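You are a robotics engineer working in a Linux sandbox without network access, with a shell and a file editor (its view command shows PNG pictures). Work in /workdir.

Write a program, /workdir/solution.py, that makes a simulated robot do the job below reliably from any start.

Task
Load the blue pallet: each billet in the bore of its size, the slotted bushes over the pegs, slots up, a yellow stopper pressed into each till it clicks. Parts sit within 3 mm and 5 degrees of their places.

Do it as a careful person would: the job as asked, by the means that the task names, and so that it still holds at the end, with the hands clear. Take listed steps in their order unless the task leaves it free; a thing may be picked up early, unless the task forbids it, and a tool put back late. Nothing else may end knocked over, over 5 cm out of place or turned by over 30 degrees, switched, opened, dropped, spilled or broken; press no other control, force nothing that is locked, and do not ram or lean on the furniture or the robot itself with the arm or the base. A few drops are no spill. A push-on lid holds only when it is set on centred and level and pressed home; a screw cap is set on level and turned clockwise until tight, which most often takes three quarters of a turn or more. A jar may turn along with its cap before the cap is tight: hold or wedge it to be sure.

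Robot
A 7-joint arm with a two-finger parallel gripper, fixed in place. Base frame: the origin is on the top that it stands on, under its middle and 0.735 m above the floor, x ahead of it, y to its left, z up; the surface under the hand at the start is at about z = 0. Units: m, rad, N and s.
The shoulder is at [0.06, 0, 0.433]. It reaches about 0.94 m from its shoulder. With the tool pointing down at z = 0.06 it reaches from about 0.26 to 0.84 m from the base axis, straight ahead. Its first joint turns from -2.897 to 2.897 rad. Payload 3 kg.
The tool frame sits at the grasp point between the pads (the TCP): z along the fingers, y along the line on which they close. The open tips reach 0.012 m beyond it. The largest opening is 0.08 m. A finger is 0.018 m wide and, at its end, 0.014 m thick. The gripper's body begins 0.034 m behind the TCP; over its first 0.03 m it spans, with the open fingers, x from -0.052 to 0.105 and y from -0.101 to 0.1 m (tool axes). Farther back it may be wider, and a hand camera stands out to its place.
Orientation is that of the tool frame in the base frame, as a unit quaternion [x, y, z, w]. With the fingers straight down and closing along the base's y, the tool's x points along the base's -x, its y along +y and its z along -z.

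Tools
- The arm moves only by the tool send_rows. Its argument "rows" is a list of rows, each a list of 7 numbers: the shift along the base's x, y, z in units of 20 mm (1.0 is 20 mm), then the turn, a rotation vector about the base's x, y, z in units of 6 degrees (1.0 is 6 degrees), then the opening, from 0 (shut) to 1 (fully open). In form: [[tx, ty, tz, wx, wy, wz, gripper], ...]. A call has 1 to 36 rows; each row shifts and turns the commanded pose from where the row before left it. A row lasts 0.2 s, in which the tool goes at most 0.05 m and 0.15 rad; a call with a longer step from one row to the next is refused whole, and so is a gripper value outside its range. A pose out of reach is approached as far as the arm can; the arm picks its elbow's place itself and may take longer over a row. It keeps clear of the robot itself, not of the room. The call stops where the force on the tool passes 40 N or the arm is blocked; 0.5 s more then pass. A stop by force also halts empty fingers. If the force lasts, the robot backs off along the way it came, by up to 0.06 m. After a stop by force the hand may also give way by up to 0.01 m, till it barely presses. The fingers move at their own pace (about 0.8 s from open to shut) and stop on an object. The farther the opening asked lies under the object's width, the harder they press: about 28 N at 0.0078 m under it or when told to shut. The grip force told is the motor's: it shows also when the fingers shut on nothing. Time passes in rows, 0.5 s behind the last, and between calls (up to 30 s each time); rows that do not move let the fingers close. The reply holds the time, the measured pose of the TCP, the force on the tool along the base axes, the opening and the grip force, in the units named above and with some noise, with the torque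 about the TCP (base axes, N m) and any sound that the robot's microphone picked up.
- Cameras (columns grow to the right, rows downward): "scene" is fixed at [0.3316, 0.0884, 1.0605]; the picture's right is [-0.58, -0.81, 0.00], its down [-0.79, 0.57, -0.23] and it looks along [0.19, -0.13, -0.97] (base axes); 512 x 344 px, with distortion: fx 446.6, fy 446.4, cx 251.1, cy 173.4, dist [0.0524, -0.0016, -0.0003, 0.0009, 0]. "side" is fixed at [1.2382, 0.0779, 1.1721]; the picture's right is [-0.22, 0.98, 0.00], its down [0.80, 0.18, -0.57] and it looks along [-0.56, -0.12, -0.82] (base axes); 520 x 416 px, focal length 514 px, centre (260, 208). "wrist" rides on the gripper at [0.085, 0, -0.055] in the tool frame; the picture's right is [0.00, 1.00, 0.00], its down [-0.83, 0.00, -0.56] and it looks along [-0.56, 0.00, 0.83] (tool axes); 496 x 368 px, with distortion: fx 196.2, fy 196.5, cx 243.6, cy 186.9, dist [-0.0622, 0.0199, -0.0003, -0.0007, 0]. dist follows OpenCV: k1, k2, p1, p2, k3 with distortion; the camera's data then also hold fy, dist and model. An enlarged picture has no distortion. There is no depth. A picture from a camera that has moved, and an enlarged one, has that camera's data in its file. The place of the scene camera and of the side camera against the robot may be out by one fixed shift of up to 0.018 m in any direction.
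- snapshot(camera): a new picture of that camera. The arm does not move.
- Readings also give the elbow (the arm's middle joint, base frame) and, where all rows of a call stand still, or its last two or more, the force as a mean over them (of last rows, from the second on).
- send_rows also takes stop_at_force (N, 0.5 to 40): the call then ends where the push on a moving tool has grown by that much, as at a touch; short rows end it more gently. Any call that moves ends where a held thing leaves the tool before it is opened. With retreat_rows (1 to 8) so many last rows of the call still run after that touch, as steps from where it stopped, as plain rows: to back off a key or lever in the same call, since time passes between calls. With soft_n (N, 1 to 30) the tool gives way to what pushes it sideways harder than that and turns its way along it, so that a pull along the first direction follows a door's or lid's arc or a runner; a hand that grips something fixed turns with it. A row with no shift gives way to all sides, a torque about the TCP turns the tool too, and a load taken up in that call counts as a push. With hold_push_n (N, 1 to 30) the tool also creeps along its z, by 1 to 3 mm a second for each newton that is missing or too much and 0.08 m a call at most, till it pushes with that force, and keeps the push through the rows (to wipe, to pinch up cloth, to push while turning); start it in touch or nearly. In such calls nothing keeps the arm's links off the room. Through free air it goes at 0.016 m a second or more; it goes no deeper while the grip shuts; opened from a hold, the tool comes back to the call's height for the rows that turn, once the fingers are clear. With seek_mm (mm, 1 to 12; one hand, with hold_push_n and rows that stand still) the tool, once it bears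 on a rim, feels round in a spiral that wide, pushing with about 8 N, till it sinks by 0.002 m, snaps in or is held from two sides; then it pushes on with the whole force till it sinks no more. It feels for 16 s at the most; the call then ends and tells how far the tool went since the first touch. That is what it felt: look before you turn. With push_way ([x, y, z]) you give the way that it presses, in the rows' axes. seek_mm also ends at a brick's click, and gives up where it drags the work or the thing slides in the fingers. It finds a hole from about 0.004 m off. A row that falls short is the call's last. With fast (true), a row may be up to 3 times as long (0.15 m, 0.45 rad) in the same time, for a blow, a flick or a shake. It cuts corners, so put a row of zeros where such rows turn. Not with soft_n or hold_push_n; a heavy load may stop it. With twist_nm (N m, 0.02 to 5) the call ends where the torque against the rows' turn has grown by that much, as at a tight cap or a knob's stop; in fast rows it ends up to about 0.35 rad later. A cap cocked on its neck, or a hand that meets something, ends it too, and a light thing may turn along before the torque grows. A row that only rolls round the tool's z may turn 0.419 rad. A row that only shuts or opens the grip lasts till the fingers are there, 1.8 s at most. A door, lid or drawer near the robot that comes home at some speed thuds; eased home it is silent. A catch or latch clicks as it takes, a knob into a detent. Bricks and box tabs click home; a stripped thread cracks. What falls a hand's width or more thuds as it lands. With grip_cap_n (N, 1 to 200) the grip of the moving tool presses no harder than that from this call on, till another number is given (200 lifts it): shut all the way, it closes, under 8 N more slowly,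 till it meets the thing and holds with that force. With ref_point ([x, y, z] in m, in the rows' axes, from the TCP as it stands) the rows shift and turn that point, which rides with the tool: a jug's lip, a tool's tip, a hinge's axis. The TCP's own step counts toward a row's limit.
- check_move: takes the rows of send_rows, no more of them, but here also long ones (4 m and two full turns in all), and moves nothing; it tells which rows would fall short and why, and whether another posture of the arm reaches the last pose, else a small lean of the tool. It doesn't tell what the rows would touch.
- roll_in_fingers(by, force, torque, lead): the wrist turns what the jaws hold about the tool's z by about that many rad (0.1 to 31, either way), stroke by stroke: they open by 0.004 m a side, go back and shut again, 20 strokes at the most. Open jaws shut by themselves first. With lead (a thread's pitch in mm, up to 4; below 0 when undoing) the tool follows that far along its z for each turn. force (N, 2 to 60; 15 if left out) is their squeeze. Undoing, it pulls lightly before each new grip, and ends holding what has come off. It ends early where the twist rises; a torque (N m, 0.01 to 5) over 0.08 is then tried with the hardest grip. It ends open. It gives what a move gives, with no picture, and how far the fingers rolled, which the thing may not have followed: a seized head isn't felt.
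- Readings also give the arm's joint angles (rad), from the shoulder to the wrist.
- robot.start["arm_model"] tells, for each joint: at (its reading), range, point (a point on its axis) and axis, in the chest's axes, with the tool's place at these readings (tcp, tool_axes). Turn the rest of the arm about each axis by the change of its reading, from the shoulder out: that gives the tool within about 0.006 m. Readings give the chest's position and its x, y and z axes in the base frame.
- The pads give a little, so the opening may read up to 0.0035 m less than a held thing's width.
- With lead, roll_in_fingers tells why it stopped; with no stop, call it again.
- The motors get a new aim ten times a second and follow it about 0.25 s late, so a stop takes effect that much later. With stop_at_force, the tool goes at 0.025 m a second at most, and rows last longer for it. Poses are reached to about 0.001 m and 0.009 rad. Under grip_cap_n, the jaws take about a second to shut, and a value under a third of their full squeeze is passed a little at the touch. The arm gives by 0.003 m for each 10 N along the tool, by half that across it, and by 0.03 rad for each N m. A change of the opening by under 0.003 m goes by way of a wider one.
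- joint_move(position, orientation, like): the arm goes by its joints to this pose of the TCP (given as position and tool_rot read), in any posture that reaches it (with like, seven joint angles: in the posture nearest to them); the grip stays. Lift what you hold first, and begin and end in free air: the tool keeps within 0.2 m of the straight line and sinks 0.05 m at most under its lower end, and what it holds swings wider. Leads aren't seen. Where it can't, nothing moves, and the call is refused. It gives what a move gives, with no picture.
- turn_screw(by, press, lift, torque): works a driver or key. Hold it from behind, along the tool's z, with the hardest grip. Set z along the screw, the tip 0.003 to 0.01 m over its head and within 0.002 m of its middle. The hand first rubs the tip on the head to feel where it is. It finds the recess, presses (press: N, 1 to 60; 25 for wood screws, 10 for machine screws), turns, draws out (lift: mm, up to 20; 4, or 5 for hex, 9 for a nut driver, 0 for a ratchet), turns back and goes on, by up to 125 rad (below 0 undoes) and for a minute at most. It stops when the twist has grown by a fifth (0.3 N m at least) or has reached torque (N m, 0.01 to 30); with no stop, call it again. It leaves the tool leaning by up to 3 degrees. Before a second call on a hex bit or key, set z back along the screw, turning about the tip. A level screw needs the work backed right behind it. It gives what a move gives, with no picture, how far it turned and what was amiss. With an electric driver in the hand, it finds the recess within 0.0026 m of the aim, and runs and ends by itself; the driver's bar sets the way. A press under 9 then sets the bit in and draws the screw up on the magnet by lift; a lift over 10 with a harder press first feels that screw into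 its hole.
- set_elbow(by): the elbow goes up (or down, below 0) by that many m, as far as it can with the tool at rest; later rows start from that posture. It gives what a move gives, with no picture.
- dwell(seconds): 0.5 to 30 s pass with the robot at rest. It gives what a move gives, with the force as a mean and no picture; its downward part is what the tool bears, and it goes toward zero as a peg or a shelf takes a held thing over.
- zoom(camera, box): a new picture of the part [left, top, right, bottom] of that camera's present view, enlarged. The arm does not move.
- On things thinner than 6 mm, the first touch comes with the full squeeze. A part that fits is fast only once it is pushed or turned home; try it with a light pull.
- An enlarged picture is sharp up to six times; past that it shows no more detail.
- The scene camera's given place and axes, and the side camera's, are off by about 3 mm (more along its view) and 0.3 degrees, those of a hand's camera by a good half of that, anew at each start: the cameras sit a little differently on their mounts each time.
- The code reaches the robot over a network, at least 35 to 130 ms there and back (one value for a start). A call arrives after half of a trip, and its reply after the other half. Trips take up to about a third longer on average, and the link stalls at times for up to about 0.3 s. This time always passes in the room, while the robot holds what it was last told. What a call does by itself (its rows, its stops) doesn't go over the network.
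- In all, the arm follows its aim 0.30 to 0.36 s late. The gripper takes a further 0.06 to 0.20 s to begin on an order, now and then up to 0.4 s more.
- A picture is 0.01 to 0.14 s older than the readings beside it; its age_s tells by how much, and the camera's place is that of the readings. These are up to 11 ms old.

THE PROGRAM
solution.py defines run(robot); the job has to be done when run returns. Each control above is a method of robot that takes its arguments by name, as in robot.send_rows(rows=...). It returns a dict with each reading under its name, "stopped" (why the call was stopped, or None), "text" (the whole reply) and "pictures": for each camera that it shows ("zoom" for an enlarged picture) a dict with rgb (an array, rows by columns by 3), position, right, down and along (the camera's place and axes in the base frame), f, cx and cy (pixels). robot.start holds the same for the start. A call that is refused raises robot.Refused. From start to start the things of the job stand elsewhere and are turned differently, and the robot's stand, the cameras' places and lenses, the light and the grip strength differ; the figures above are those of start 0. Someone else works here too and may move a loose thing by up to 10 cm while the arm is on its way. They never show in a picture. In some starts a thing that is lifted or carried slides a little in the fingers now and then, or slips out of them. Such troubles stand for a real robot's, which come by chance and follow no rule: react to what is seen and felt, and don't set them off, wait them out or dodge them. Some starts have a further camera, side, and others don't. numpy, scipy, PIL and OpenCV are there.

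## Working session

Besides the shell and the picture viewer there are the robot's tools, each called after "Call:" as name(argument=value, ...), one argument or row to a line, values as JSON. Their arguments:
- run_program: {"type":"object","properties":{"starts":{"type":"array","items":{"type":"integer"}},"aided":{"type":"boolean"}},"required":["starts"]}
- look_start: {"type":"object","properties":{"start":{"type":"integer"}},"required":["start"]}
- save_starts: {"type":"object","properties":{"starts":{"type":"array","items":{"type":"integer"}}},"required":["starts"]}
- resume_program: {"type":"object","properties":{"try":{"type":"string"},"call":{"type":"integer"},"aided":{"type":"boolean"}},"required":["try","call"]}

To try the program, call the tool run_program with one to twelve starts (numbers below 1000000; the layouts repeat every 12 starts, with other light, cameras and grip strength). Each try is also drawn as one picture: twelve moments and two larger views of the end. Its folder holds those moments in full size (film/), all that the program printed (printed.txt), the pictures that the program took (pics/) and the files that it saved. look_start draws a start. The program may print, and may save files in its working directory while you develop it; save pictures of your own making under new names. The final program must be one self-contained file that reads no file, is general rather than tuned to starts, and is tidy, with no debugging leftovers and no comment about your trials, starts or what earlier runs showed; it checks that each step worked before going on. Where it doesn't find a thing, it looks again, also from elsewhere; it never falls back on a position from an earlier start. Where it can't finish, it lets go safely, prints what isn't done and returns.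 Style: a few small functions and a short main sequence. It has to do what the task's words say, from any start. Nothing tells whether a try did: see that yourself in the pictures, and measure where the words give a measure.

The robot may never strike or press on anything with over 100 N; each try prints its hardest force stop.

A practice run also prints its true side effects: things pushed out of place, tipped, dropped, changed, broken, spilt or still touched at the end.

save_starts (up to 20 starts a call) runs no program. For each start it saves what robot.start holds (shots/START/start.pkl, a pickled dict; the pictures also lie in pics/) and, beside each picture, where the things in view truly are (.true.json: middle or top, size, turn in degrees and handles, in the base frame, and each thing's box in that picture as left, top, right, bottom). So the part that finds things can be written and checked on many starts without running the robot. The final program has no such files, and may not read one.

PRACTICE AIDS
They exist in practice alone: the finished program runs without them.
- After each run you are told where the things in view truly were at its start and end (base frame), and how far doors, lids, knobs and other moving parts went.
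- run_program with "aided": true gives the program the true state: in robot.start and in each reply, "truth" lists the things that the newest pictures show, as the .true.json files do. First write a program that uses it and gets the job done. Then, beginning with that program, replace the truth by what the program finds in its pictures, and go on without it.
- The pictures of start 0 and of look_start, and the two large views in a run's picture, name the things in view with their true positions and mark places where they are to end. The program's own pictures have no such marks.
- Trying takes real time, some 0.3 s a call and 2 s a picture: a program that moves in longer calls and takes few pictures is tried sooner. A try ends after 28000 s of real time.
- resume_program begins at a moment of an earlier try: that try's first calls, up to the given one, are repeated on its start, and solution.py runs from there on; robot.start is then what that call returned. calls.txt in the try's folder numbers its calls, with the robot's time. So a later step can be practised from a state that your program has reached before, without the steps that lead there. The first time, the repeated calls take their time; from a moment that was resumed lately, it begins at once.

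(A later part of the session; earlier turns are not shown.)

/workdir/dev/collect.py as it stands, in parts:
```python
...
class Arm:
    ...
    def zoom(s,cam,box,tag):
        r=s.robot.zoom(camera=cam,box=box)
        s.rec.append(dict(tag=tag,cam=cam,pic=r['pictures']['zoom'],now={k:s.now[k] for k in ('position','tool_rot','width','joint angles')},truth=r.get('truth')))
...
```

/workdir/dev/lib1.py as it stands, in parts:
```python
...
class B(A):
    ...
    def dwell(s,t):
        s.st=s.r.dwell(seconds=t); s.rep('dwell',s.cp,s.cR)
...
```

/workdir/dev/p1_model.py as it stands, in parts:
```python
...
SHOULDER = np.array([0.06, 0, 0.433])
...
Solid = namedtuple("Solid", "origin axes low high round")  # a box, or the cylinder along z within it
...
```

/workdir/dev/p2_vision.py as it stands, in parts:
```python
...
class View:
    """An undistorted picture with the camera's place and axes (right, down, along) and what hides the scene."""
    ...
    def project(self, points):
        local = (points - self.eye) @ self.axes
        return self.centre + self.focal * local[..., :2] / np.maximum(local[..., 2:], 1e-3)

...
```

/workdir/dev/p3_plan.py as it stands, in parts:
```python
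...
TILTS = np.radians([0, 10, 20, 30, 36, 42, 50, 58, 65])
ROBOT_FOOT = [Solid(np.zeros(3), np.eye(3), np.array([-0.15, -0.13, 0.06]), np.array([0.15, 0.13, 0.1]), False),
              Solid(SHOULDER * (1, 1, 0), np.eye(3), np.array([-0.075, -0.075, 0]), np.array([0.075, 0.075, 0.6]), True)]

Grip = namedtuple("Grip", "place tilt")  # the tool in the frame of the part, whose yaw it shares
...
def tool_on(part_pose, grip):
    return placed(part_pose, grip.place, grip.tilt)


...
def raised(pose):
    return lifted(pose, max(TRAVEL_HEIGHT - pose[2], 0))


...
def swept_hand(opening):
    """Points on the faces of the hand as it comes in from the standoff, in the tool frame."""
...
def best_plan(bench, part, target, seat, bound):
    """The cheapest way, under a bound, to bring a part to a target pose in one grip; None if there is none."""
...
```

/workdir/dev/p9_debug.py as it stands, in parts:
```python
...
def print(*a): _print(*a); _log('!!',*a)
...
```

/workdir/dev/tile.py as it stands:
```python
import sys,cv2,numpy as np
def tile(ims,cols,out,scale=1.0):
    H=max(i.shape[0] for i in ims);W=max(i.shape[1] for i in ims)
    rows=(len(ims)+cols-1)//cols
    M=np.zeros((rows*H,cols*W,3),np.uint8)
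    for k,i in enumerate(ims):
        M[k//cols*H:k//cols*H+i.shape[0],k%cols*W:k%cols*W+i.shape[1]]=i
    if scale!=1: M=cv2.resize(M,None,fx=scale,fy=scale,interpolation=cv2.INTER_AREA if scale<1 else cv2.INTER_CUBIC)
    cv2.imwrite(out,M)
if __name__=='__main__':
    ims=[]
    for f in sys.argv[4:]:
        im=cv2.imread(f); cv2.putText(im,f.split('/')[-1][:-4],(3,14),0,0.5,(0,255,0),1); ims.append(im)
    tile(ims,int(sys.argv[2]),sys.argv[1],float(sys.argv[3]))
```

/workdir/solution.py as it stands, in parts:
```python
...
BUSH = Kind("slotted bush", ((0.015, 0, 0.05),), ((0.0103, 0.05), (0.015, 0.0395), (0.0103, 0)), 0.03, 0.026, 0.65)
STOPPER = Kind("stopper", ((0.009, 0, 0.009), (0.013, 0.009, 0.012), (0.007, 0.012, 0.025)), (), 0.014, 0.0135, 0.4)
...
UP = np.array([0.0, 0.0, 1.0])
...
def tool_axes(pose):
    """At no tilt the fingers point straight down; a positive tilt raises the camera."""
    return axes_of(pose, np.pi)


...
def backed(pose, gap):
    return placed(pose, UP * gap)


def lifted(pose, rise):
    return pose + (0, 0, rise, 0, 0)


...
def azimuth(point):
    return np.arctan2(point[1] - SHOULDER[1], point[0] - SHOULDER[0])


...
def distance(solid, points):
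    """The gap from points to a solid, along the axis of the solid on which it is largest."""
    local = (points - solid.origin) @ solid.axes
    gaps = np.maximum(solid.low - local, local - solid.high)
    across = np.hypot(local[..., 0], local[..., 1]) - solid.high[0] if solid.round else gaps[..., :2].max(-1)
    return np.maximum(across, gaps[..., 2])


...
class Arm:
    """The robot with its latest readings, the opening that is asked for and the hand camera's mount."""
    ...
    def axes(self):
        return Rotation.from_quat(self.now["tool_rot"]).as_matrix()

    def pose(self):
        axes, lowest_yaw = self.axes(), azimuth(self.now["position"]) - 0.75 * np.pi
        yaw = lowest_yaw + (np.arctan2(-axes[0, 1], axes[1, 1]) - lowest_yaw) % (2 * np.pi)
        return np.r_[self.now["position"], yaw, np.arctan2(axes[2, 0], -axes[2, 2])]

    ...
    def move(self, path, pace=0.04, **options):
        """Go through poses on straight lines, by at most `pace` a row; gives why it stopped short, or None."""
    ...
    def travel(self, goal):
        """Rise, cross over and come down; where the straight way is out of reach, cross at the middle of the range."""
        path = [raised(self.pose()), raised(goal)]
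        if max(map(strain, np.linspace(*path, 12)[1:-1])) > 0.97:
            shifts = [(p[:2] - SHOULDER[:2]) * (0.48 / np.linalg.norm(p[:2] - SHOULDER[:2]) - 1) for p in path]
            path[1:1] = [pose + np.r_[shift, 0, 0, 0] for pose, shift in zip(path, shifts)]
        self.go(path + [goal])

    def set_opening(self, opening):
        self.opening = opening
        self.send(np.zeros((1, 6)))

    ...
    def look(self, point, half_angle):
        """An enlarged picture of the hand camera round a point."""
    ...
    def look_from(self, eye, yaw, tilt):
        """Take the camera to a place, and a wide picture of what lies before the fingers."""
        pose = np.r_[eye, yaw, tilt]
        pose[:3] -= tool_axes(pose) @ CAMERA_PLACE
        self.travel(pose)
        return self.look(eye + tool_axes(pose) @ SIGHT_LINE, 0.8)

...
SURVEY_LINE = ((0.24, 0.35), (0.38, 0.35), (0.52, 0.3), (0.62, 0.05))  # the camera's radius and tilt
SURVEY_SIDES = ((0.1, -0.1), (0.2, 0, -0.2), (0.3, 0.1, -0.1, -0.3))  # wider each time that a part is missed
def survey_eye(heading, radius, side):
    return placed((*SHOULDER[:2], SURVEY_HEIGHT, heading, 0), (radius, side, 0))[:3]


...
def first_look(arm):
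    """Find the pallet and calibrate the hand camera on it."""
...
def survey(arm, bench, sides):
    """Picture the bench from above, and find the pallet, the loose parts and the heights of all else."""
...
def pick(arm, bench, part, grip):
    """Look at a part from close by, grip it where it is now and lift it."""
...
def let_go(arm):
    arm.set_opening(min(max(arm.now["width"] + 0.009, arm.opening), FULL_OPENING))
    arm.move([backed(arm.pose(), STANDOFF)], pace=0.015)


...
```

View /workdir/runs/013_start2/film.png

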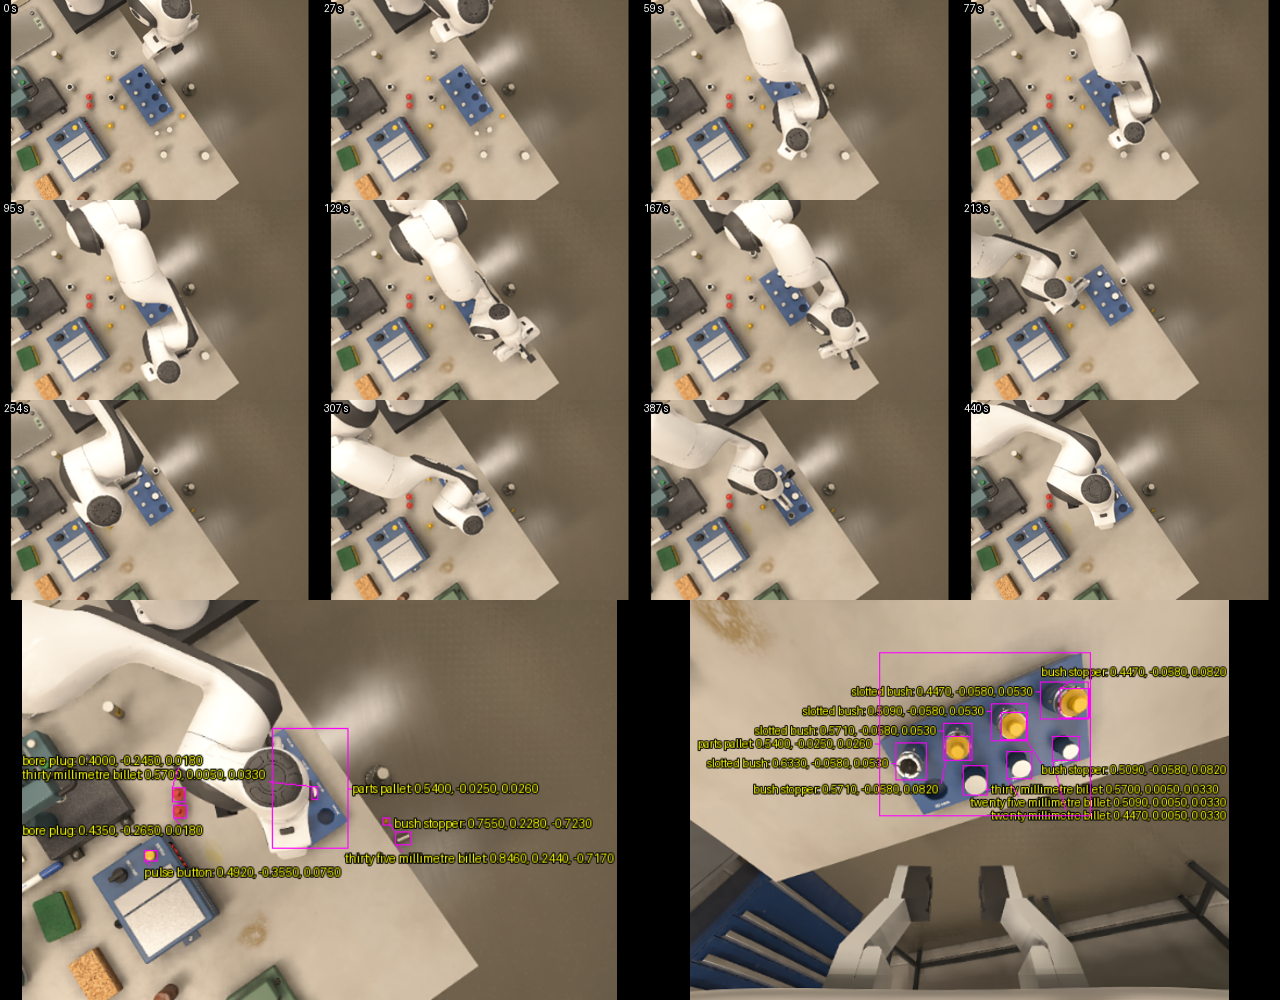

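```bash
cd /workdir; for s in 0 1 2 3 4 5; do echo "start $s"; grep -E "^held_part|^lower|^seat_rise|snap|^==" runs/013_start$s/log.txt | python3 -c "
import sys,re
o=[]
for l in sys.stdin:
    if l.startswith('=='): o.append('\n '+l[3:7])
    elif l.startswith('held'):
        n=re.findall(r'-?\d+\.\d*',l); n=list(map(float,n)); o.append('dx%.1f dy%.1f dz%.1f dt%.1f @%d s%.2f'%(n[0]-n[4],n[1]-n[5],n[2]-n[6],n[3]-n[7],n[7],n[8]))
    elif l.startswith('lower'): o.append('low%.1f'%(1000*float(l.split()[1])))
    elif l.startswith('seat'): v=l.split()[1]; o.append('rise'+(v if v=='None' else '%.1f'%(1000*float(v))))
    else: o.append('SNAP'+('(hold)' if 'hold_push' in l else ''))
print(' '.join(x for x in ' '.join(o).split('\n') if 'dx' in x).replace('   ',' | '))"; done; python3 - <<'E'
import glob,sys
sys.path.insert(0,'/workdir/dev')
from tile import tile
import cv2
f=sorted(glob.glob('/workdir/runs/013_start3/pics/*zoom.png'))
L=[l for l in open('/workdir/runs/013_start3/log.txt') if ' zoom ' in l]
k=[i for i,l in enumerate(L) if l.strip().startswith('#161 ')][0]
ims=[cv2.imread(f[i]) for i in (k,k-1,k-2,k-3)]
tile(ims,4,'/workdir/dev/a.png',0.8); print(ims[0][184,248],ims[0][150,248])
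E
```

```text
start 0
 20 m dx-0.9 dy-0.2 dz0.6 dt-0.9 @0 s0.79 low-0.1 rise-0.5 | 25 m dx-1.7 dy-0.1 dz3.8 dt-1.0 @42 s0.72 low-2.9 | 25 m dx-1.4 dy-0.1 dz0.9 dt-1.2 @0 s0.82 low-0.5 rise0.1 | 30 m dx-1.3 dy-0.2 dz0.5 dt-1.1 @0 s0.85 low-0.7 rise0.1 | 35 m dx-0.9 dy-0.3 dz0.1 dt-0.8 @0 s0.85 low-0.3 rise-0.0 | slot dx-0.8 dy-0.1 dz0.1 dt1.1 @0 s0.74 low-0.3 rise-1.2 | slot dx-0.9 dy-0.2 dz0.5 dt0.9 @10 s0.72 low-0.8 rise1.0 | slot dx-0.5 dy-0.1 dz1.1 dt0.3 @20 s0.78 low-1.0 rise-1.5 | slot dx1.1 dy-0.1 dz2.6 dt0.0 @30 s0.81 low-2.6 rise-0.9 | stop dx-1.0 dy-0.1 dz1.2 dt1.2 @0 s0.70 SNAP low-0.8 rise0.1 | stop dx-0.8 dy-0.1 dz2.0 dt0.2 @10 s0.74 SNAP low-1.2 rise-0.8 | stop dx-0.7 dy-0.1 dz1.0 dt0.5 @10 s0.68 SNAP low-1.0 rise-0.0 | stop dx0.2 dy-0.0 dz1.6 dt0.9 @30 s0.76 low-0.6 | stop dx-0.9 dy-0.2 dz1.0 dt1.4 @0 s0.75 SNAP low-0.5 rise-0.0
start 1
 20 m dx-0.5 dy0.0 dz-0.4 dt-0.7 @0 s0.87 low-0.1 rise-0.5 | 25 m dx-1.7 dy0.3 dz-0.4 dt-1.1 @0 s0.86 low-0.3 rise0.1 | 30 m dx-0.3 dy0.3 dz1.5 dt-1.0 @36 s0.79 low-1.5 rise-3.3 | 35 m dx-1.1 dy-0.0 dz0.2 dt-0.8 @0 s0.78 low-0.1 rise-0.4 | slot dx-0.5 dy0.3 dz-0.5 dt2.0 @0 s0.65 low0.6 rise-1.8 | slot dx-0.3 dy0.4 dz0.6 dt0.8 @10 s0.76 low-0.8 rise-1.6 | slot dx0.0 dy0.2 dz1.5 dt0.6 @20 s0.79 low-1.7 rise-2.1 | slot dx-0.8 dy0.4 dz0.5 dt-0.3 @20 s0.77 low-1.3 rise-0.9 | stop dx-0.6 dy0.3 dz0.3 dt1.0 @0 s0.73 SNAP low-0.8 rise0.0 | stop dx-1.2 dy0.3 dz0.7 dt1.5 @0 s0.78 SNAP low-0.4 rise-0.1 | stop dx-1.6 dy0.4 dz1.1 dt-0.3 @0 s0.64 SNAP low-0.3 rise0.8 | stop dx-1.5 dy0.4 dz0.8 dt1.3 @0 s0.76 SNAP low-0.9 rise-0.1
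start 2
 20 m dx-0.6 dy-0.2 dz0.8 dt-0.9 @0 s0.84 low-0.1 rise-0.6 | 25 m dx-1.0 dy-0.4 dz0.4 dt-1.0 @0 s0.86 low-0.1 rise0.9 | 30 m dx-1.2 dy-0.1 dz0.7 dt-0.9 @0 s0.87 low-0.1 rise-0.8 | slot dx0.1 dy-0.1 dz-1.1 dt2.1 @0 s0.79 low1.1 rise-1.2 | slot dx-0.1 dy-0.3 dz0.4 dt1.9 @0 s0.71 low0.9 rise-1.5 | slot dx0.2 dy-0.3 dz1.6 dt0.9 @20 s0.83 low-0.8 rise-1.5 | slot dx0.6 dy-0.1 dz2.9 dt0.0 @36 s0.86 low-2.2 rise-2.6 | stop dx-0.8 dy-0.3 dz0.9 dt1.9 @0 s0.80 SNAP low-0.7 rise-0.1 | stop dx-1.0 dy-0.5 dz1.0 dt0.7 @0 s0.75 SNAP low-0.5 rise0.1 | stop dx-1.0 dy-0.3 dz1.1 dt1.3 @0 s0.74 SNAP low0.3 rise0.1
start 3
 20 m dx-1.6 dy0.6 dz0.7 dt-1.3 @0 s0.87 low-0.8 rise0.1 | 25 m dx-0.9 dy0.5 dz0.9 dt-1.3 @0 s0.86 low-0.5 rise0.5 | 30 m dx-1.1 dy0.5 dz-0.4 dt-0.8 @0 s0.87 low-0.2 rise-0.6 | 35 m dx-1.3 dy0.6 dz2.6 dt-1.0 @50 s0.99 low-2.2 | 35 m dx-1.1 dy0.7 dz0.5 dt-0.9 @0 s0.88 low-0.3 rise-0.0 | slot dx-0.8 dy0.8 dz0.6 dt0.9 @0 s0.73 low-0.7 rise-1.8 | slot dx-0.5 dy0.8 dz0.7 dt0.8 @10 s0.74 low-0.7 rise-1.2 | slot dx-1.2 dy0.7 dz0.7 dt0.1 @0 s0.73 low-1.0 rise-1.3 | slot dx-0.5 dy0.7 dz1.2 dt0.7 @20 s0.81 low-1.0 rise-0.1 | stop dx-0.7 dy0.9 dz1.0 dt0.8 @0 s0.78 SNAP low-0.6 rise0.2 | stop dx-0.7 dy0.8 dz0.4 dt1.4 @0 s0.75 SNAP low-0.5 rise0.1 
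start 4
 20 m dx-0.5 dy0.5 dz0.0 dt0.6 @0 s0.82 low-0.5 rise-0.1 | 25 m dx-1.4 dy0.4 dz-0.6 dt-0.8 @0 s0.82 low-0.0 rise-0.5 | 30 m dx-1.2 dy0.3 dz-0.2 dt-1.3 @0 s0.83 low-0.6 rise0.1 | 35 m dx0.3 dy0.5 dz0.9 dt0.5 @30 s0.82 low-0.4 rise-2.4 | slot dx-1.0 dy0.5 dz1.1 dt0.4 @0 s0.65 low-1.3 rise-1.0 | slot dx-1.1 dy0.4 dz0.3 dt0.9 @0 s0.66 low-0.3 rise-1.6 | slot dx0.7 dy0.5 dz1.3 dt0.7 @20 s0.79 low-1.3 rise-0.4 | slot dx-0.1 dy0.5 dz1.6 dt0.3 @36 s0.81 low-1.8 rise-3.4 | stop dx-1.6 dy0.5 dz0.9 dt1.2 @0 s0.75 SNAP low-1.2 rise0.6 | stop dx-1.3 dy0.4 dz0.8 dt1.4 @0 s0.73 SNAP low-0.4 rise-0.1 | stop dx-0.5 dy0.3 dz1.9 dt1.3 @10 s0.75 SNAP low0.1 rise0.0 | stop dx-0.2 dy0.3 dz4.8 dt0.4 @30 s0.80 low-1.7 | stop dx-0.5 dy0.4 dz1.2 dt1.8 @0 s0.80 SNAP low-1.0 rise-0.1
start 5
 20 m dx-1.6 dy-0.4 dz0.6 dt-1.0 @0 s0.79 low-0.8 rise0.1 | 25 m dx-1.4 dy-0.2 dz-0.2 dt-0.9 @0 s0.82 low-0.8 rise-0.1 | 30 m dx-0.7 dy-0.2 dz-0.2 dt-0.9 @0 s0.83 low-0.8 rise-0.8 | 35 m dx-0.9 dy-0.2 dz0.7 dt-0.6 @0 s0.82 low-0.3 rise-0.7 | slot dx-0.3 dy-0.4 dz0.8 dt1.5 @0 s0.67 low-0.4 rise-2.1 | slot dx-0.6 dy-0.4 dz0.5 dt1.0 @10 s0.72 low-0.9 rise-1.9 | slot dx1.3 dy-0.3 dz2.0 dt0.4 @30 s0.82 low-2.1 rise1.1 
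[31 57 71] [54 55 58]
```

View /workdir/dev/a.png

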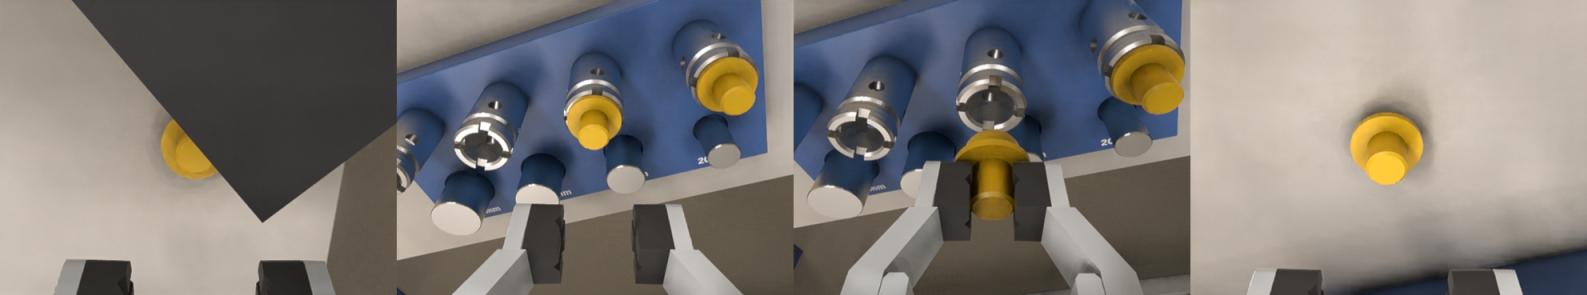

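```bash
cd /workdir; python3 - <<'E'
exec(open('dev/load.py').read())
f=sorted(glob.glob('/workdir/runs/013_start3/pics/*zoom.png'))
L=[l for l in open('/workdir/runs/013_start3/log.txt') if ' zoom ' in l]
k=[i for i,l in enumerate(L) if l.strip().startswith('#161 ')][0]
j=json.load(open(f[k][:-3]+'json')); print(j)
d=np.c_[j['right'],j['down'],j['along']]@np.array([(263/.8-j['cx'])/j['f'],(222/.8-j['cy'])/j['f'],1]); e=np.array(j['position'])
print(e+d*(0.1-e[2])/d[2])
E
cat > dev/exp1.py <<'E'

def run(robot):
    arm=Arm(robot); out=[]
    print('J',robot.start['joint angles'])
    for by in (0.3,0.3):
        arm.now=robot.set_elbow(by=by); print('set_elbow',arm.now['joint angles'],arm.now['elbow'],arm.now['time'])
    arm.move([lifted(arm.pose(),.12)])
    p=arm.pose(); az=azimuth(p)
    arm.now=robot.joint_move(position=arm.now['position'],orientation=arm.now['tool_rot'],like=[az,.3,0,2.2,0,.6,az-p[3]]); print('joint_move',arm.now['joint angles'],arm.now['time'],arm.now['position'],p)
    arm.travel(np.array([.42,0,.2,0,.5]))
    texts=set()
    for kind,xy in ((BUSH,(.194,.055)),(BUSH,(.161,-.062)),(STOPPER,(.162,.217))):
        for tilt in (20,36,42,50,58,65,75,85):
            row=[]
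            for dy in (-45,-30,-15,0,15,30):
                t=np.radians(tilt); al=np.array([np.sin(t),0,np.cos(t)]); sh=0.006
                g=Grip(UP*(kind.tip+(0.012-sh)*al[2]+.009*al[0])+sh*al,t)
                P=np.r_[xy,0,0,0]; P[3]=azimuth(P)+np.radians(dy); q=tool_on(P,g)
                path=[raised(backed(q,.06)),backed(q,.06),backed(q,.03),q,lifted(q,.004)]
                fr=[(arm.pose()[:3],arm.axes())]+[(p[:3],tool_axes(p)) for p in path]
                rows=[[*map(float,np.r_[(b-a)/.02,Rotation.from_matrix(to@fro.T).as_rotvec(degrees=True)/6]),0.046/.08] for (a,fro),(b,to) in zip(fr,fr[1:])]
                r=robot.check_move(rows=rows); bad=r.get('would fall short')
                pts=q[:3]+swept_hand(.046)@tool_axes(q).T
                row.append('%s(%2.0f,%2.0f)'%('X' if bad else 'o',*[1000*distance(s,pts).min() for s in ROBOT_FOOT]))
                if bad and len(texts)<3: texts.add(r['text'][:420]+str([k for k in r]))
            print(kind.name[:2],xy,tilt,' '.join(row))
    print('\n'.join(texts))
E
sed -i 's/np.array(\[-0.15, -0.13, 0.06\]), np.array(\[0.15, 0.13, 0.1\])/np.array([-0.15, -0.2, 0.06]), np.array([0.15, 0.2, 0.1])/' dev/p3_plan.py
cat dev/p[1-5]_*.py dev/exp1.py > solution.py; sed -n 118,126p runs/013_start2/calls.txt | cut -c1-100
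```

```text
{'position': [0.1371, 0.1855, 0.165], 'right': [-0.7679, 0.6404, 0.001], 'down': [0.622, 0.7455, 0.2394], 'along': [0.1525, 0.1845, -0.971], 'f': 542.4, 'cx': 243.7, 'cy': 176.8, 'age_s': 0.031}
[0.1475 0.2152 0.1   ]
118 224.8 s send_rows
119 226.0 s send_rows
120 228.0 s send_rows
121 228.1 s zoom
122 232.6 s send_rows
123 232.7 s zoom
124 233.9 s send_rows
125 235.9 s send_rows
126 239.7 s send_rows
```

Call:
resume_program(
  try="013_start2",
  call=122,
)

```text
start 2: the program crashed; ended at 233 s after 0 calls; force stops 0; side effects: billet on the floor; stopper on the floor; picture: runs/014_start2/film.png
truly, at the start (base frame, m): thirty five millimetre billet middle [0.908, 0.039, 0.025], turned -1.0 degrees; thirty millimetre billet middle [0.803, -0.108, 0.025], turned -6.0 degrees; twenty five millimetre billet middle [0.728, -0.026, 0.025], turned 103.0 degrees; twenty millimetre billet middle [0.709, -0.081, 0.025], turned -167.0 degrees; slotted bush middle [0.464, -0.16, 0.025], turned 78.0 degrees; slotted bush middle [0.322, -0.287, 0.025], turned 53.0 degrees; slotted bush middle [0.298, -0.043, 0.025], turned 157.0 degrees; slotted bush middle [0.533, 0.076, 0.025], turned 81.0 degrees; bush stopper middle [0.713, 0.059, 0.013], turned -95.0 degrees; bush stopper middle [0.525, -0.144, 0.013], turned 40.0 degrees; bush stopper middle [0.376, -0.125, 0.013], turned -118.0 degrees; bush stopper middle [0.564, -0.237, 0.013], turned -13.0 degrees; parts pallet middle [0.54, -0.025, 0.026], turned -180.0 degrees
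truly, at the end (base frame, m): thirty five millimetre billet middle [0.846, 0.244, -0.717], turned 170.0 degrees; thirty millimetre billet middle [0.571, 0.005, 0.033], turned -12.0 degrees; twenty five millimetre billet middle [0.509, 0.005, 0.033], turned 106.0 degrees; twenty millimetre billet middle [0.447, 0.005, 0.033], turned -174.0 degrees; slotted bush middle [0.447, -0.058, 0.053], turned 76.0 degrees; slotted bush middle [0.322, -0.287, 0.025], turned 53.0 degrees; slotted bush middle [0.298, -0.043, 0.025], turned 157.0 degrees; slotted bush middle [0.475, 0.073, 0.025], turned 79.0 degrees; bush stopper middle [0.755, 0.228, -0.723], turned -42.0 degrees; bush stopper middle [0.525, -0.144, 0.013], turned 40.0 degrees; bush stopper middle [0.376, -0.125, 0.013], turned -118.0 degrees; bush stopper middle [0.564, -0.237, 0.013], turned -13.0 degrees; parts pallet middle [0.54, -0.025, 0.026], turned -180.0 degrees; bore plug middle [0.4, -0.245, 0.018], turned 90.0 degrees; bore plug middle [0.435, -0.265, 0.018], turned 90.0 degrees; pulse button middle [0.492, -0.355, 0.075], slid to -0.0 (shut 0.0, open 0.004)
truly, parts that move: pulse button slides from 0 (shut) to 4 (open) mm: -0 at the start, -0 to -0 on the way, -0 at the end; vice jaw slides from 0 (shut) to 36 (open) mm: 0 at the start, 0 to 0 on the way, 0 at the end; comparator head slides from 0 (shut) to 42 (open) mm: 0.3 at the start, 0.3 to 0.3 on the way, 0.3 at the end
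Traceback (most recent call last):
  File "solution.py", line 878, in run
    arm=Arm(robot); out=[]
  File "solution.py", line 603, in __init__
    self.mount = CAMERA_PLACE, self.axes().T @ camera_axes(robot.start["pictures"]["wrist"])
                                                           ~~~~~~~~~~~~~~~~~~~~~~~^^^^^^^^^
KeyError: 'wrist'
```

```bash
cd /workdir; python3 - <<'E'
import pickle,numpy as np
s=open('dev/exp1.py').read()
s=s.replace("arm=Arm(robot); out=[]","arm=Arm.__new__(Arm); arm.robot=robot; arm.now=robot.start; arm.opening=.08")
open('dev/exp1.py','w').write(s)
E
sed -i 's/np.array(\[-0.15, -0.2, 0.06\]), np.array(\[0.15, 0.2, 0.1\])/np.array([-0.15, -0.22, 0.06]), np.array([0.15, 0.22, 0.1])/' dev/p3_plan.py
cat dev/p[1-5]_*.py dev/exp1.py > solution.py
```

```text
(no output)
```

Call:
resume_program(
  try="013_start2",
  call=122,
)

```text
start 2: the program ran to its end; ended at 262 s after 149 calls; force stops 0; side effects: billet on the floor; stopper on the floor; picture: runs/015_start2/film.png
truly, at the start (base frame, m): thirty five millimetre billet middle [0.908, 0.039, 0.025], turned -1.0 degrees; thirty millimetre billet middle [0.803, -0.108, 0.025], turned -6.0 degrees; twenty five millimetre billet middle [0.728, -0.026, 0.025], turned 103.0 degrees; twenty millimetre billet middle [0.709, -0.081, 0.025], turned -167.0 degrees; slotted bush middle [0.464, -0.16, 0.025], turned 78.0 degrees; slotted bush middle [0.322, -0.287, 0.025], turned 53.0 degrees; slotted bush middle [0.298, -0.043, 0.025], turned 157.0 degrees; slotted bush middle [0.533, 0.076, 0.025], turned 81.0 degrees; bush stopper middle [0.713, 0.059, 0.013], turned -95.0 degrees; bush stopper middle [0.525, -0.144, 0.013], turned 40.0 degrees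; bush stopper middle [0.376, -0.125, 0.013], turned -118.0 degrees; bush stopper middle [0.564, -0.237, 0.013], turned -13.0 degrees; parts pallet middle [0.54, -0.025, 0.026], turned -180.0 degrees
truly, at the end (base frame, m): thirty five millimetre billet middle [0.846, 0.244, -0.717], turned 170.0 degrees; thirty millimetre billet middle [0.571, 0.005, 0.033], turned -12.0 degrees; twenty five millimetre billet middle [0.509, 0.005, 0.033], turned 106.0 degrees; twenty millimetre billet middle [0.447, 0.005, 0.033], turned -174.0 degrees; slotted bush middle [0.447, -0.058, 0.053], turned 76.0 degrees; slotted bush middle [0.322, -0.287, 0.025], turned 53.0 degrees; slotted bush middle [0.298, -0.043, 0.025], turned 157.0 degrees; slotted bush middle [0.475, 0.073, 0.025], turned 79.0 degrees; bush stopper middle [0.755, 0.228, -0.723], turned -42.0 degrees; bush stopper middle [0.525, -0.144, 0.013], turned 40.0 degrees; bush stopper middle [0.376, -0.125, 0.013], turned -118.0 degrees; bush stopper middle [0.564, -0.237, 0.013], turned -13.0 degrees; parts pallet middle [0.54, -0.025, 0.026], turned -180.0 degrees; bore plug middle [0.4, -0.245, 0.018], turned 90.0 degrees; bore plug middle [0.435, -0.265, 0.018], turned 90.0 degrees; pulse button middle [0.492, -0.355, 0.075], slid to -0.0 (shut 0.0, open 0.004)
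truly, parts that move: pulse button slides from 0 (shut) to 4 (open) mm: -0 at the start, -0 to -0 on the way, -0 at the end
sl (0.194, 0.055) 58 o(20,38) o(29,46) o(29,49) o(21,52) o( 0,49) X(-18,46)
sl (0.194, 0.055) 65 o(21,39) o(30,46) o(30,56) o(21,63) o( 4,56) X(-15,46)
sl (0.194, 0.055) 75 o(22,39) o(31,47) o(31,57) o(22,64) o( 9,57) X(-10,47)
sl (0.194, 0.055) 85 o(23,41) o(32,49) o(33,58) o(24,65) o(13,58) o(-2,49)
sl (0.161, -0.062) 20 X(-20,-7) X(-20,-28) X(-20,-42) X(-20,-41) X(-20,-42) X( 1,-28)
sl (0.161, -0.062) 36 X(-20,-3) X(-20,-14) X(-20,-18) X(-19,-16) X(-12,-18) X(11,-14)
sl (0.161, -0.062) 42 X(-20, 1) X(-20,-6) X(-19,-8) X(-19,-5) X(-8,-8) X(11,-6)
sl (0.161, -0.062) 50 X(-20, 9) X(-20, 7) X(-19, 7) X(-19,10) o(-2, 7) o(11, 7)
sl (0.161, -0.062) 58 X(-20,12) X(-20,20) X(-20,23) o(-17,26) o( 4,23) o(13,20)
sl (0.161, -0.062) 65 X(-20,13) X(-20,21) X(-20,30) o(-14,37) o( 8,30) o(14,21)
sl (0.161, -0.062) 75 X(-20,14) X(-20,22) X(-17,31) o(-8,38) o(12,31) o(15,22)
sl (0.161, -0.062) 85 X(-20,15) X(-16,23) o(-13,33) o(-2,39) o(14,33) o(15,23)
st (0.162, 0.217) 20 o(-10,100) o(-10,86) o(-10,79) o(-10,80) o(-10,79) X(-14,86)
st (0.162, 0.217) 36 o( 3,113) o( 3,106) o( 3,103) o( 3,105) o( 3,103) o(-6,106)
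st (0.162, 0.217) 42 o( 6,118) o( 6,115) o( 6,114) o( 6,116) o( 6,114) o(-1,115)
st (0.162, 0.217) 50 o( 9,123) o( 9,128) o( 9,128) o( 9,131) o( 9,128) o( 5,128)
st (0.162, 0.217) 58 o(10,129) o(10,139) o(10,144) o(10,147) o(10,144) o(10,139)
st (0.162, 0.217) 65 o(15,133) o(15,140) o(12,149) o(11,157) o(10,149) o( 9,140)
st (0.162, 0.217) 75 o(23,134) o(23,141) o(20,150) o(19,158) o(19,150) o(19,141)
st (0.162, 0.217) 85 o(27,135) o(27,142) o(27,151) o(25,159) o(25,151) o(24,142)
would fall short: row 1, 2, 3, 4, 5 (row 1: joint 4 at its end (1 is at the shoulder); short by 0.018 m and 0.017 rad; no clear posture reaches the last pose from here; it does with the tool turned by [-0.489, 0.07, 0.175] rad about the base axes)['stopped', 'text', 'would fall short', 'pictures']
would fall short: row 1, 2, 3, 4, 5 (row 1: joint 4 at its end (1 is at the shoulder); short by 0.01 m and 0.017 rad; no clear posture reaches the last pose from here; it does with the tool turned by [-0.384, 0.332, 0.122] rad about the base axes)['stopped', 'text', 'would fall short', 'pictures']
would fall short: row 1, 2, 3, 4, 5 (row 1: joint 4 at its end (1 is at the shoulder); short by 0.023 m and 0.052 rad; no clear posture reaches the last pose from here; it does with the tool turned by [-0.227, 0.087, 0.087] rad about the base axes)['stopped', 'text', 'would fall short', 'pictures']
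```

```bash
cd /workdir; head -9 runs/015_start2/printed.txt | cut -c1-200; grep -n "^  #11[1-5] " runs/013_start5/log.txt | cut -c1-50; python3 - <<'E'
exec(open('dev/load.py').read())
def span(pose):
    ahead = np.array([np.cos(azimuth(pose)), np.sin(azimuth(pose)), 0])
    along = tool_axes(pose)[:, 2]
    outward = np.cross(along, np.cross(UP, ahead))
    return np.linalg.norm(pose[:3] - 0.207 * along - 0.088 * outward / np.linalg.norm(outward) - SHOULDER)
p=np.array([0.2012, 0.0533, 0.0514,-0.1397,np.radians(36)]); print(span(p),span(np.r_[0.2287, 0.049, 0.0871,p[3:]]),span(np.r_[.1939,.054,.041,p[3:]]))
for xy in ((.194,.055),(.161,-.062)):
  for tilt in (20,36,42,50,58):
    row=[]
    for dy in (-45,-30,-15,0,15,30):
        t=np.radians(tilt); al=np.array([np.sin(t),0,np.cos(t)]); sh=0.006; kind=BUSH
        g=Grip(UP*(kind.tip+(0.012-sh)*al[2]+.009*al[0])+sh*al,t)
        P=np.r_[xy,0,0,0]; P[3]=azimuth(P)+np.radians(dy); q=tool_on(P,g)
        row.append('%.3f'%min(span(x) for x in [raised(backed(q,.06)),backed(q,.06),q]))
    print(xy,tilt,row)
E
```

```text
J [2.848, -0.581, -2.798, 2.354, -0.686, 0.298, 2.075]
set_elbow [2.848, -0.581, -2.798, 2.354, -0.686, 0.298, 2.075] [0.2947, -0.0441, 0.6549] 233.7
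set_elbow [2.848, -0.581, -2.798, 2.354, -0.686, 0.298, 2.075] [0.2947, -0.0441, 0.6549] 234.8
joint_move [0.394, 0.194, -0.229, 2.471, 0.084, 0.483, 1.504] 241.0 [0.533, 0.074, 0.2185] [ 5.32900000e-01  7.35000000e-02  2.18300000e-01 -1.41226493e+00
 -1.29758275e-03]
sl (0.194, 0.055) 20 X(-1,13) X( 3,-5) X( 3,-16) X(-1,-15) X(-20,-16) X(-20,-5)
sl (0.194, 0.055) 36 o(10,21) X(16,12) X(16, 8) X(11,10) X(-13, 8) X(-19,12)
sl (0.194, 0.055) 42 o(15,27) o(19,20) o(19,19) o(15,21) o(-9,19) X(-19,20)
sl (0.194, 0.055) 50 o(20,36) o(27,33) o(27,34) o(20,36) o(-4,34) X(-19,33)
172:  #111 t198 send 14 {} [0.2287, 0.049, 0.0871]
173:  #112 zoom [155, 132, 332, 263]
175:  #113 t200 send 7 {'soft_n': 20, 'stop_at_for
176:  #114 t202 send 1 {} [0.2012, 0.0533, 0.0515]
177:  #115 t202 send 6 {} [0.2012, 0.0533, 0.0515]
0.2547562004891195 0.25463037679531436 0.2568828817981091
(0.194, 0.055) 20 ['0.149', '0.157', '0.161', '0.163', '0.161', '0.157']
(0.194, 0.055) 36 ['0.218', '0.230', '0.238', '0.240', '0.238', '0.230']
(0.194, 0.055) 42 ['0.245', '0.258', '0.266', '0.269', '0.266', '0.258']
(0.194, 0.055) 50 ['0.279', '0.294', '0.303', '0.306', '0.303', '0.294']
(0.194, 0.055) 58 ['0.313', '0.329', '0.338', '0.341', '0.338', '0.329']
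(0.161, -0.062) 20 ['0.127', '0.133', '0.137', '0.138', '0.137', '0.133']
(0.161, -0.062) 36 ['0.196', '0.206', '0.212', '0.215', '0.212', '0.206']
(0.161, -0.062) 42 ['0.223', '0.234', '0.241', '0.243', '0.241', '0.234']
(0.161, -0.062) 50 ['0.258', '0.270', '0.278', '0.281', '0.278', '0.270']
(0.161, -0.062) 58 ['0.292', '0.305', '0.313', '0.316', '0.313', '0.305']
```

```bash
cd /workdir; python3 - <<'E'
s=open('dev/p3_plan.py').read()
s=s.replace("np.array([-0.075, -0.075, 0]), np.array([0.075, 0.075, 0.6])","np.array([-0.093, -0.093, 0.1]), np.array([0.093, 0.093, 0.6])")
open('dev/p3_plan.py','w').write(s)
E
cat > dev/exp2.py <<'E'

import pickle
def run(robot):
    arm=Arm(robot); bench=first_look(arm); survey(arm,bench,SURVEY_SIDES[0])
    rng=np.random.default_rng(int(abs(robot.start['position'][0])*1e4)); k=0
    for part in list(bench.parts):
        r=np.linalg.norm(part.pose[:2]-SHOULDER[:2])
        if not 0.27<r<0.72: continue
        plan=best_plan(bench,part,part.pose,None,50)
        if not plan: continue
        try:
            bench.parts=[p for p in bench.parts if p is not part]
            pick(arm,bench,plan.part,plan.grip); k+=1
            p=arm.pose(); q=p.copy(); q[2]=0.075 if part.kind is not STOPPER else 0.06
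            q[4]+=0.6 if part.kind is not STOPPER else (1.0,1.2,0.9)[k%3]
            if part.kind is STOPPER: q[2]=0.085
            arm.travel(q); arm.set_opening(0.06); arm.move([backed(arm.pose(),.06)])
        except Surprise as e: print(e); let_go(arm)
    views=[]; truth=[]; z=robot.zoom
    heading=azimuth(bench.pallet)
    for index, side in enumerate((0.1,-0.1)):
        for radius, tilt in SURVEY_LINE[::(-1) ** index]:
            views.append(arm.look_from(survey_eye(heading, radius, side), heading, tilt))
            truth+=robot.dwell(seconds=.5).get('truth') or []
    T={}
    for t in truth:
        if 'billet' in t['name'] or 'bush' in t['name']:
            if not any(np.linalg.norm(np.subtract(t['centre'],u['centre']))<.01 for u in T.values()): T[len(T)]=t
    close=[]
    for t in T.values():
        c=np.array(t['centre'])
        if c[2]>0 and 0.27<np.linalg.norm(c[:2]-SHOULDER[:2])<0.72 and (c[2]<0.02):
            try:
                arm.travel(np.r_[c[:2]+0.03*np.array([np.cos(azimuth(c)),np.sin(azimuth(c))]),0.125,azimuth(c),0.25]); close.append((t,vars(arm.look(c,0.35))))
            except Surprise as e: print(e)
    fix=lambda d:{k:([tuple(b) for b in v] if k=='blinds' else v) for k,v in d.items() if k not in('smooth','slopes')}
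    pickle.dump(dict(views=[fix(vars(v)) for v in views],truth=list(T.values()),pallet=bench.pallet,close=[(t,fix(d)) for t,d in close]),open('lying.pkl','wb'))
E
cat dev/p[1-5]_*.py dev/exp2.py > solution.py
```

```text
(no output)
```

Call:
run_program(
  starts=[7,8,9],
  aided=true,
)

```text
start 7: the program ran to its end; ended at 283 s after 148 calls; force stops 0; side effects: none; picture: runs/016_start7/film.png
truly, at the start (base frame, m): thirty five millimetre billet middle [0.718, -0.027, 0.025], turned 55.0 degrees; thirty millimetre billet middle [0.387, -0.095, 0.025], turned 64.0 degrees; twenty five millimetre billet middle [0.712, -0.089, 0.025], turned 70.0 degrees; twenty millimetre billet middle [0.769, -0.09, 0.025], turned -152.0 degrees; slotted bush middle [0.501, 0.118, 0.025], turned -90.0 degrees; slotted bush middle [0.325, -0.089, 0.025], turned 50.0 degrees; slotted bush middle [0.598, -0.099, 0.025], turned 173.0 degrees; slotted bush middle [0.254, -0.079, 0.025], turned 122.0 degrees; bush stopper middle [0.683, 0.035, 0.013], turned -108.0 degrees; bush stopper middle [0.567, -0.168, 0.013], turned 14.0 degrees; bush stopper middle [0.522, -0.097, 0.013], turned -162.0 degrees; bush stopper middle [0.28, 0.079, 0.013], turned -65.0 degrees; parts pallet middle [0.49, 0.025, 0.026], turned -180.0 degrees; bore plug middle [0.35, -0.195, 0.018], turned 90.0 degrees; bore plug middle [0.385, -0.215, 0.018], turned 90.0 degrees; pulse button middle [0.442, -0.305, 0.075], slid to -0.0 (shut 0.0, open 0.004)
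truly, at the end (base frame, m): thirty five millimetre billet middle [0.731, -0.023, 0.017], turned 115.0 degrees; thirty millimetre billet middle [0.4, -0.11, 0.015], turned 43.0 degrees; twenty five millimetre billet middle [0.735, -0.063, 0.012], turned -96.0 degrees; twenty millimetre billet middle [0.83, -0.07, 0.01], turned -80.0 degrees; slotted bush middle [0.496, 0.119, 0.015], turned -180.0 degrees; slotted bush middle [0.347, -0.117, 0.015], turned 41.0 degrees; slotted bush middle [0.613, -0.107, 0.015], turned -105.0 degrees; slotted bush middle [0.254, -0.079, 0.025], turned 122.0 degrees; bush stopper middle [0.768, 0.041, 0.013], turned -100.0 degrees; bush stopper middle [0.599, -0.192, 0.012], turned -80.0 degrees; bush stopper middle [0.531, -0.123, 0.012], turned -162.0 degrees; bush stopper middle [0.28, 0.079, 0.013], turned -65.0 degrees; parts pallet middle [0.49, 0.025, 0.026], turned -180.0 degrees; pulse button middle [0.442, -0.305, 0.075], slid to -0.0 (shut 0.0, open 0.004); bore plug middle [0.385, -0.215, 0.018], turned 90.0 degrees; bore plug middle [0.35, -0.195, 0.018], turned 90.0 degrees
truly, parts that move: pulse button slides from 0 (shut) to 4 (open) mm: -0 at the start, -0 to -0 on the way, -0 at the end; vice jaw slides from 0 (shut) to 36 (open) mm: 0 at the start, 0 to 0 on the way, 0 at the end; demagnetiser power switch turns from 0 (shut) to 60 (open) degrees: 0 at the start, 0 to 0 on the way, 0 at the end; vice crank turns from 0 (shut) to 3240 (open) degrees: 0 at the start, 0 to 0 on the way, 0 at the end
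a pose was not reached
a pose was not reached

start 8: the program ran to its end; ended at 193 s after 112 calls; force stops 0; side effects: billet on the floor; picture: runs/016_start8/film.png
truly, at the start (base frame, m): thirty five millimetre billet middle [0.68, 0.386, 0.025], turned 9.0 degrees; thirty millimetre billet middle [0.499, 0.509, 0.025], turned 9.0 degrees; twenty five millimetre billet middle [0.482, 0.219, 0.025], turned 33.0 degrees; twenty millimetre billet middle [0.412, 0.599, 0.025], turned 63.0 degrees; slotted bush middle [0.426, 0.529, 0.025], turned 85.0 degrees; slotted bush middle [0.162, 0.198, 0.025], turned -116.0 degrees; slotted bush middle [0.308, 0.149, 0.025], turned 101.0 degrees; slotted bush middle [0.167, 0.278, 0.025], turned -168.0 degrees; bush stopper middle [0.442, 0.279, 0.013], turned 22.0 degrees; bush stopper middle [0.508, 0.63, 0.013], turned -32.0 degrees; bush stopper middle [0.362, 0.244, 0.013], turned 143.0 degrees; bush stopper middle [0.249, 0.167, 0.013], turned -65.0 degrees; parts pallet middle [0.329, 0.364, 0.026], turned -135.0 degrees; bore plug middle [0.385, 0.11, 0.018], turned 135.0 degrees; bore plug middle [0.424, 0.12, 0.018], turned 135.0 degrees; pulse button middle [0.528, 0.097, 0.075], slid to -0.0 (shut 0.0, open 0.004)
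truly, at the end (base frame, m): thirty five millimetre billet middle [0.68, 0.386, 0.025], turned 9.0 degrees; thirty millimetre billet middle [0.522, 0.536, 0.015], turned -41.0 degrees; twenty five millimetre billet middle [0.497, 0.209, 0.013], turned 57.0 degrees; twenty millimetre billet middle [0.59, 0.889, -0.725], turned 180.0 degrees; slotted bush middle [0.438, 0.545, 0.015], turned 145.0 degrees; slotted bush middle [0.162, 0.198, 0.025], turned -116.0 degrees; slotted bush middle [0.334, 0.164, 0.015], turned 112.0 degrees; slotted bush middle [0.167, 0.305, 0.015], turned -175.0 degrees; bush stopper middle [0.442, 0.279, 0.013], turned 22.0 degrees; bush stopper middle [0.508, 0.63, 0.013], turned -32.0 degrees; bush stopper middle [0.362, 0.244, 0.013], turned 143.0 degrees; bush stopper middle [0.249, 0.167, 0.013], turned -65.0 degrees; parts pallet middle [0.329, 0.364, 0.026], turned -135.0 degrees; bore plug middle [0.424, 0.12, 0.018], turned 135.0 degrees; bore plug middle [0.385, 0.11, 0.018], turned 135.0 degrees; pulse button middle [0.528, 0.097, 0.075], slid to -0.0 (shut 0.0, open 0.004)
truly, parts that move: pulse button slides from 0 (shut) to 4 (open) mm: -0 at the start, -0 to -0 on the way, -0 at the end; vice jaw slides from 0 (shut) to 36 (open) mm: 0 at the start, 0 to 0 on the way, 0 at the end; comparator head slides from 0 (shut) to 42 (open) mm: 0.3 at the start, 0.3 to 0.3 on the way, 0.3 at the end; demagnetiser power switch turns from 0 (shut) to 60 (open) degrees: 0 at the start, 0 to 0 on the way, 0 at the end; vice crank turns from 0 (shut) to 3240 (open) degrees: 0 at the start, 0 to 0 on the way, 0 at the end
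a pose was not reached
a pose was not reached

start 9: the program ran to its end; ended at 248 s after 138 calls; force stops 1, the hardest at 40 N; side effects: none; picture: runs/016_start9/film.png
truly, at the start (base frame, m): thirty five millimetre billet middle [0.706, -0.114, 0.025], turned 99.0 degrees; thirty millimetre billet middle [0.516, -0.229, 0.025], turned 19.0 degrees; twenty five millimetre billet middle [0.793, 0.028, 0.025], turned -106.0 degrees; twenty millimetre billet middle [0.622, -0.139, 0.025], turned -126.0 degrees; slotted bush middle [0.436, -0.185, 0.025], turned -111.0 degrees; slotted bush middle [0.369, -0.113, 0.025], turned -111.0 degrees; slotted bush middle [0.258, -0.199, 0.025], turned -121.0 degrees; slotted bush middle [0.317, -0.031, 0.025], turned -42.0 degrees; bush stopper middle [0.875, -0.001, 0.013], turned -112.0 degrees; bush stopper middle [0.474, -0.133, 0.013], turned 180.0 degrees; bush stopper middle [0.338, 0.07, 0.013], turned -148.0 degrees; bush stopper middle [0.369, -0.173, 0.013], turned -80.0 degrees; pulse button middle [0.492, -0.355, 0.075], slid to -0.0 (shut 0.0, open 0.004); bore plug middle [0.435, -0.265, 0.018], turned 90.0 degrees; bore plug middle [0.4, -0.245, 0.018], turned 90.0 degrees; demagnetiser power switch middle [0.492, -0.43, 0.081], turned to 0.0 degrees (shut 0.0, open 60.0)
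truly, at the end (base frame, m): thirty five millimetre billet middle [0.675, -0.108, 0.025], turned 100.0 degrees; thirty millimetre billet middle [0.528, -0.246, 0.015], turned 33.0 degrees; twenty five millimetre billet middle [0.793, 0.028, 0.025], turned -106.0 degrees; twenty millimetre billet middle [0.636, -0.144, 0.01], turned -104.0 degrees; slotted bush middle [0.416, -0.217, 0.015], turned 33.0 degrees; slotted bush middle [0.386, -0.118, 0.015], turned -111.0 degrees; slotted bush middle [0.28, -0.227, 0.015], turned -137.0 degrees; slotted bush middle [0.317, -0.031, 0.025], turned -42.0 degrees; bush stopper middle [0.875, -0.001, 0.013], turned -112.0 degrees; bush stopper middle [0.461, -0.242, 0.012], turned 15.0 degrees; bush stopper middle [0.427, 0.089, 0.013], turned -131.0 degrees; bush stopper middle [0.304, -0.163, 0.012], turned -177.0 degrees; bore plug middle [0.398, -0.246, 0.018], turned 90.0 degrees; bore plug middle [0.435, -0.265, 0.018], turned 90.0 degrees; setting master middle [0.16, -0.26, 0.03], turned 90.0 degrees; pulse button middle [0.492, -0.355, 0.075], slid to -0.0 (shut 0.0, open 0.004)
truly, parts that move: pulse button slides from 0 (shut) to 4 (open) mm: -0 at the start, -0 to -0 on the way, -0 at the end; demagnetiser power switch turns from 0 (shut) to 60 (open) degrees: 0 at the start, 0 to 0 on the way, 0 at the end; vice jaw slides from 0 (shut) to 36 (open) mm: 0 at the start, 0 to 0 on the way, 0 at the end; comparator power button slides from 0 (shut) to 4 (open) mm: -0 at the start, -0 to -0 on the way, -0 at the end; comparator head slides from 0 (shut) to 42 (open) mm: 42 at the start, 42 to 42 on the way, 42 at the end
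stopped in row 12: the force on the tool passed its limit at 40 N (the readings are from after the stop); the commanded pose is now the measured one
```

```bash
cd /workdir; cat >> dev/load.py <<'E'
def unview(d): return View(**{**d,'blinds':[Solid(*b) for b in d['blinds']]})
E
cat > dev/t5.py <<'E'
exec(open('dev/load.py').read())
ims=[]
for s in (7,8,9):
    D=pickle.load(open(f'runs/016_start{s}/lying.pkl','rb'))
    for t,d in D['close']:
        v=unview(d); u=v.project(np.array(t['centre']))
        ims.append(cv2.getRectSubPix(v.rgb,(260,260),tuple(u.astype(float)))[...,::-1])
print(len(ims)); tile(ims,8,'dev/a.png',0.75)
E
python3 dev/t5.py
```

```text
24
```

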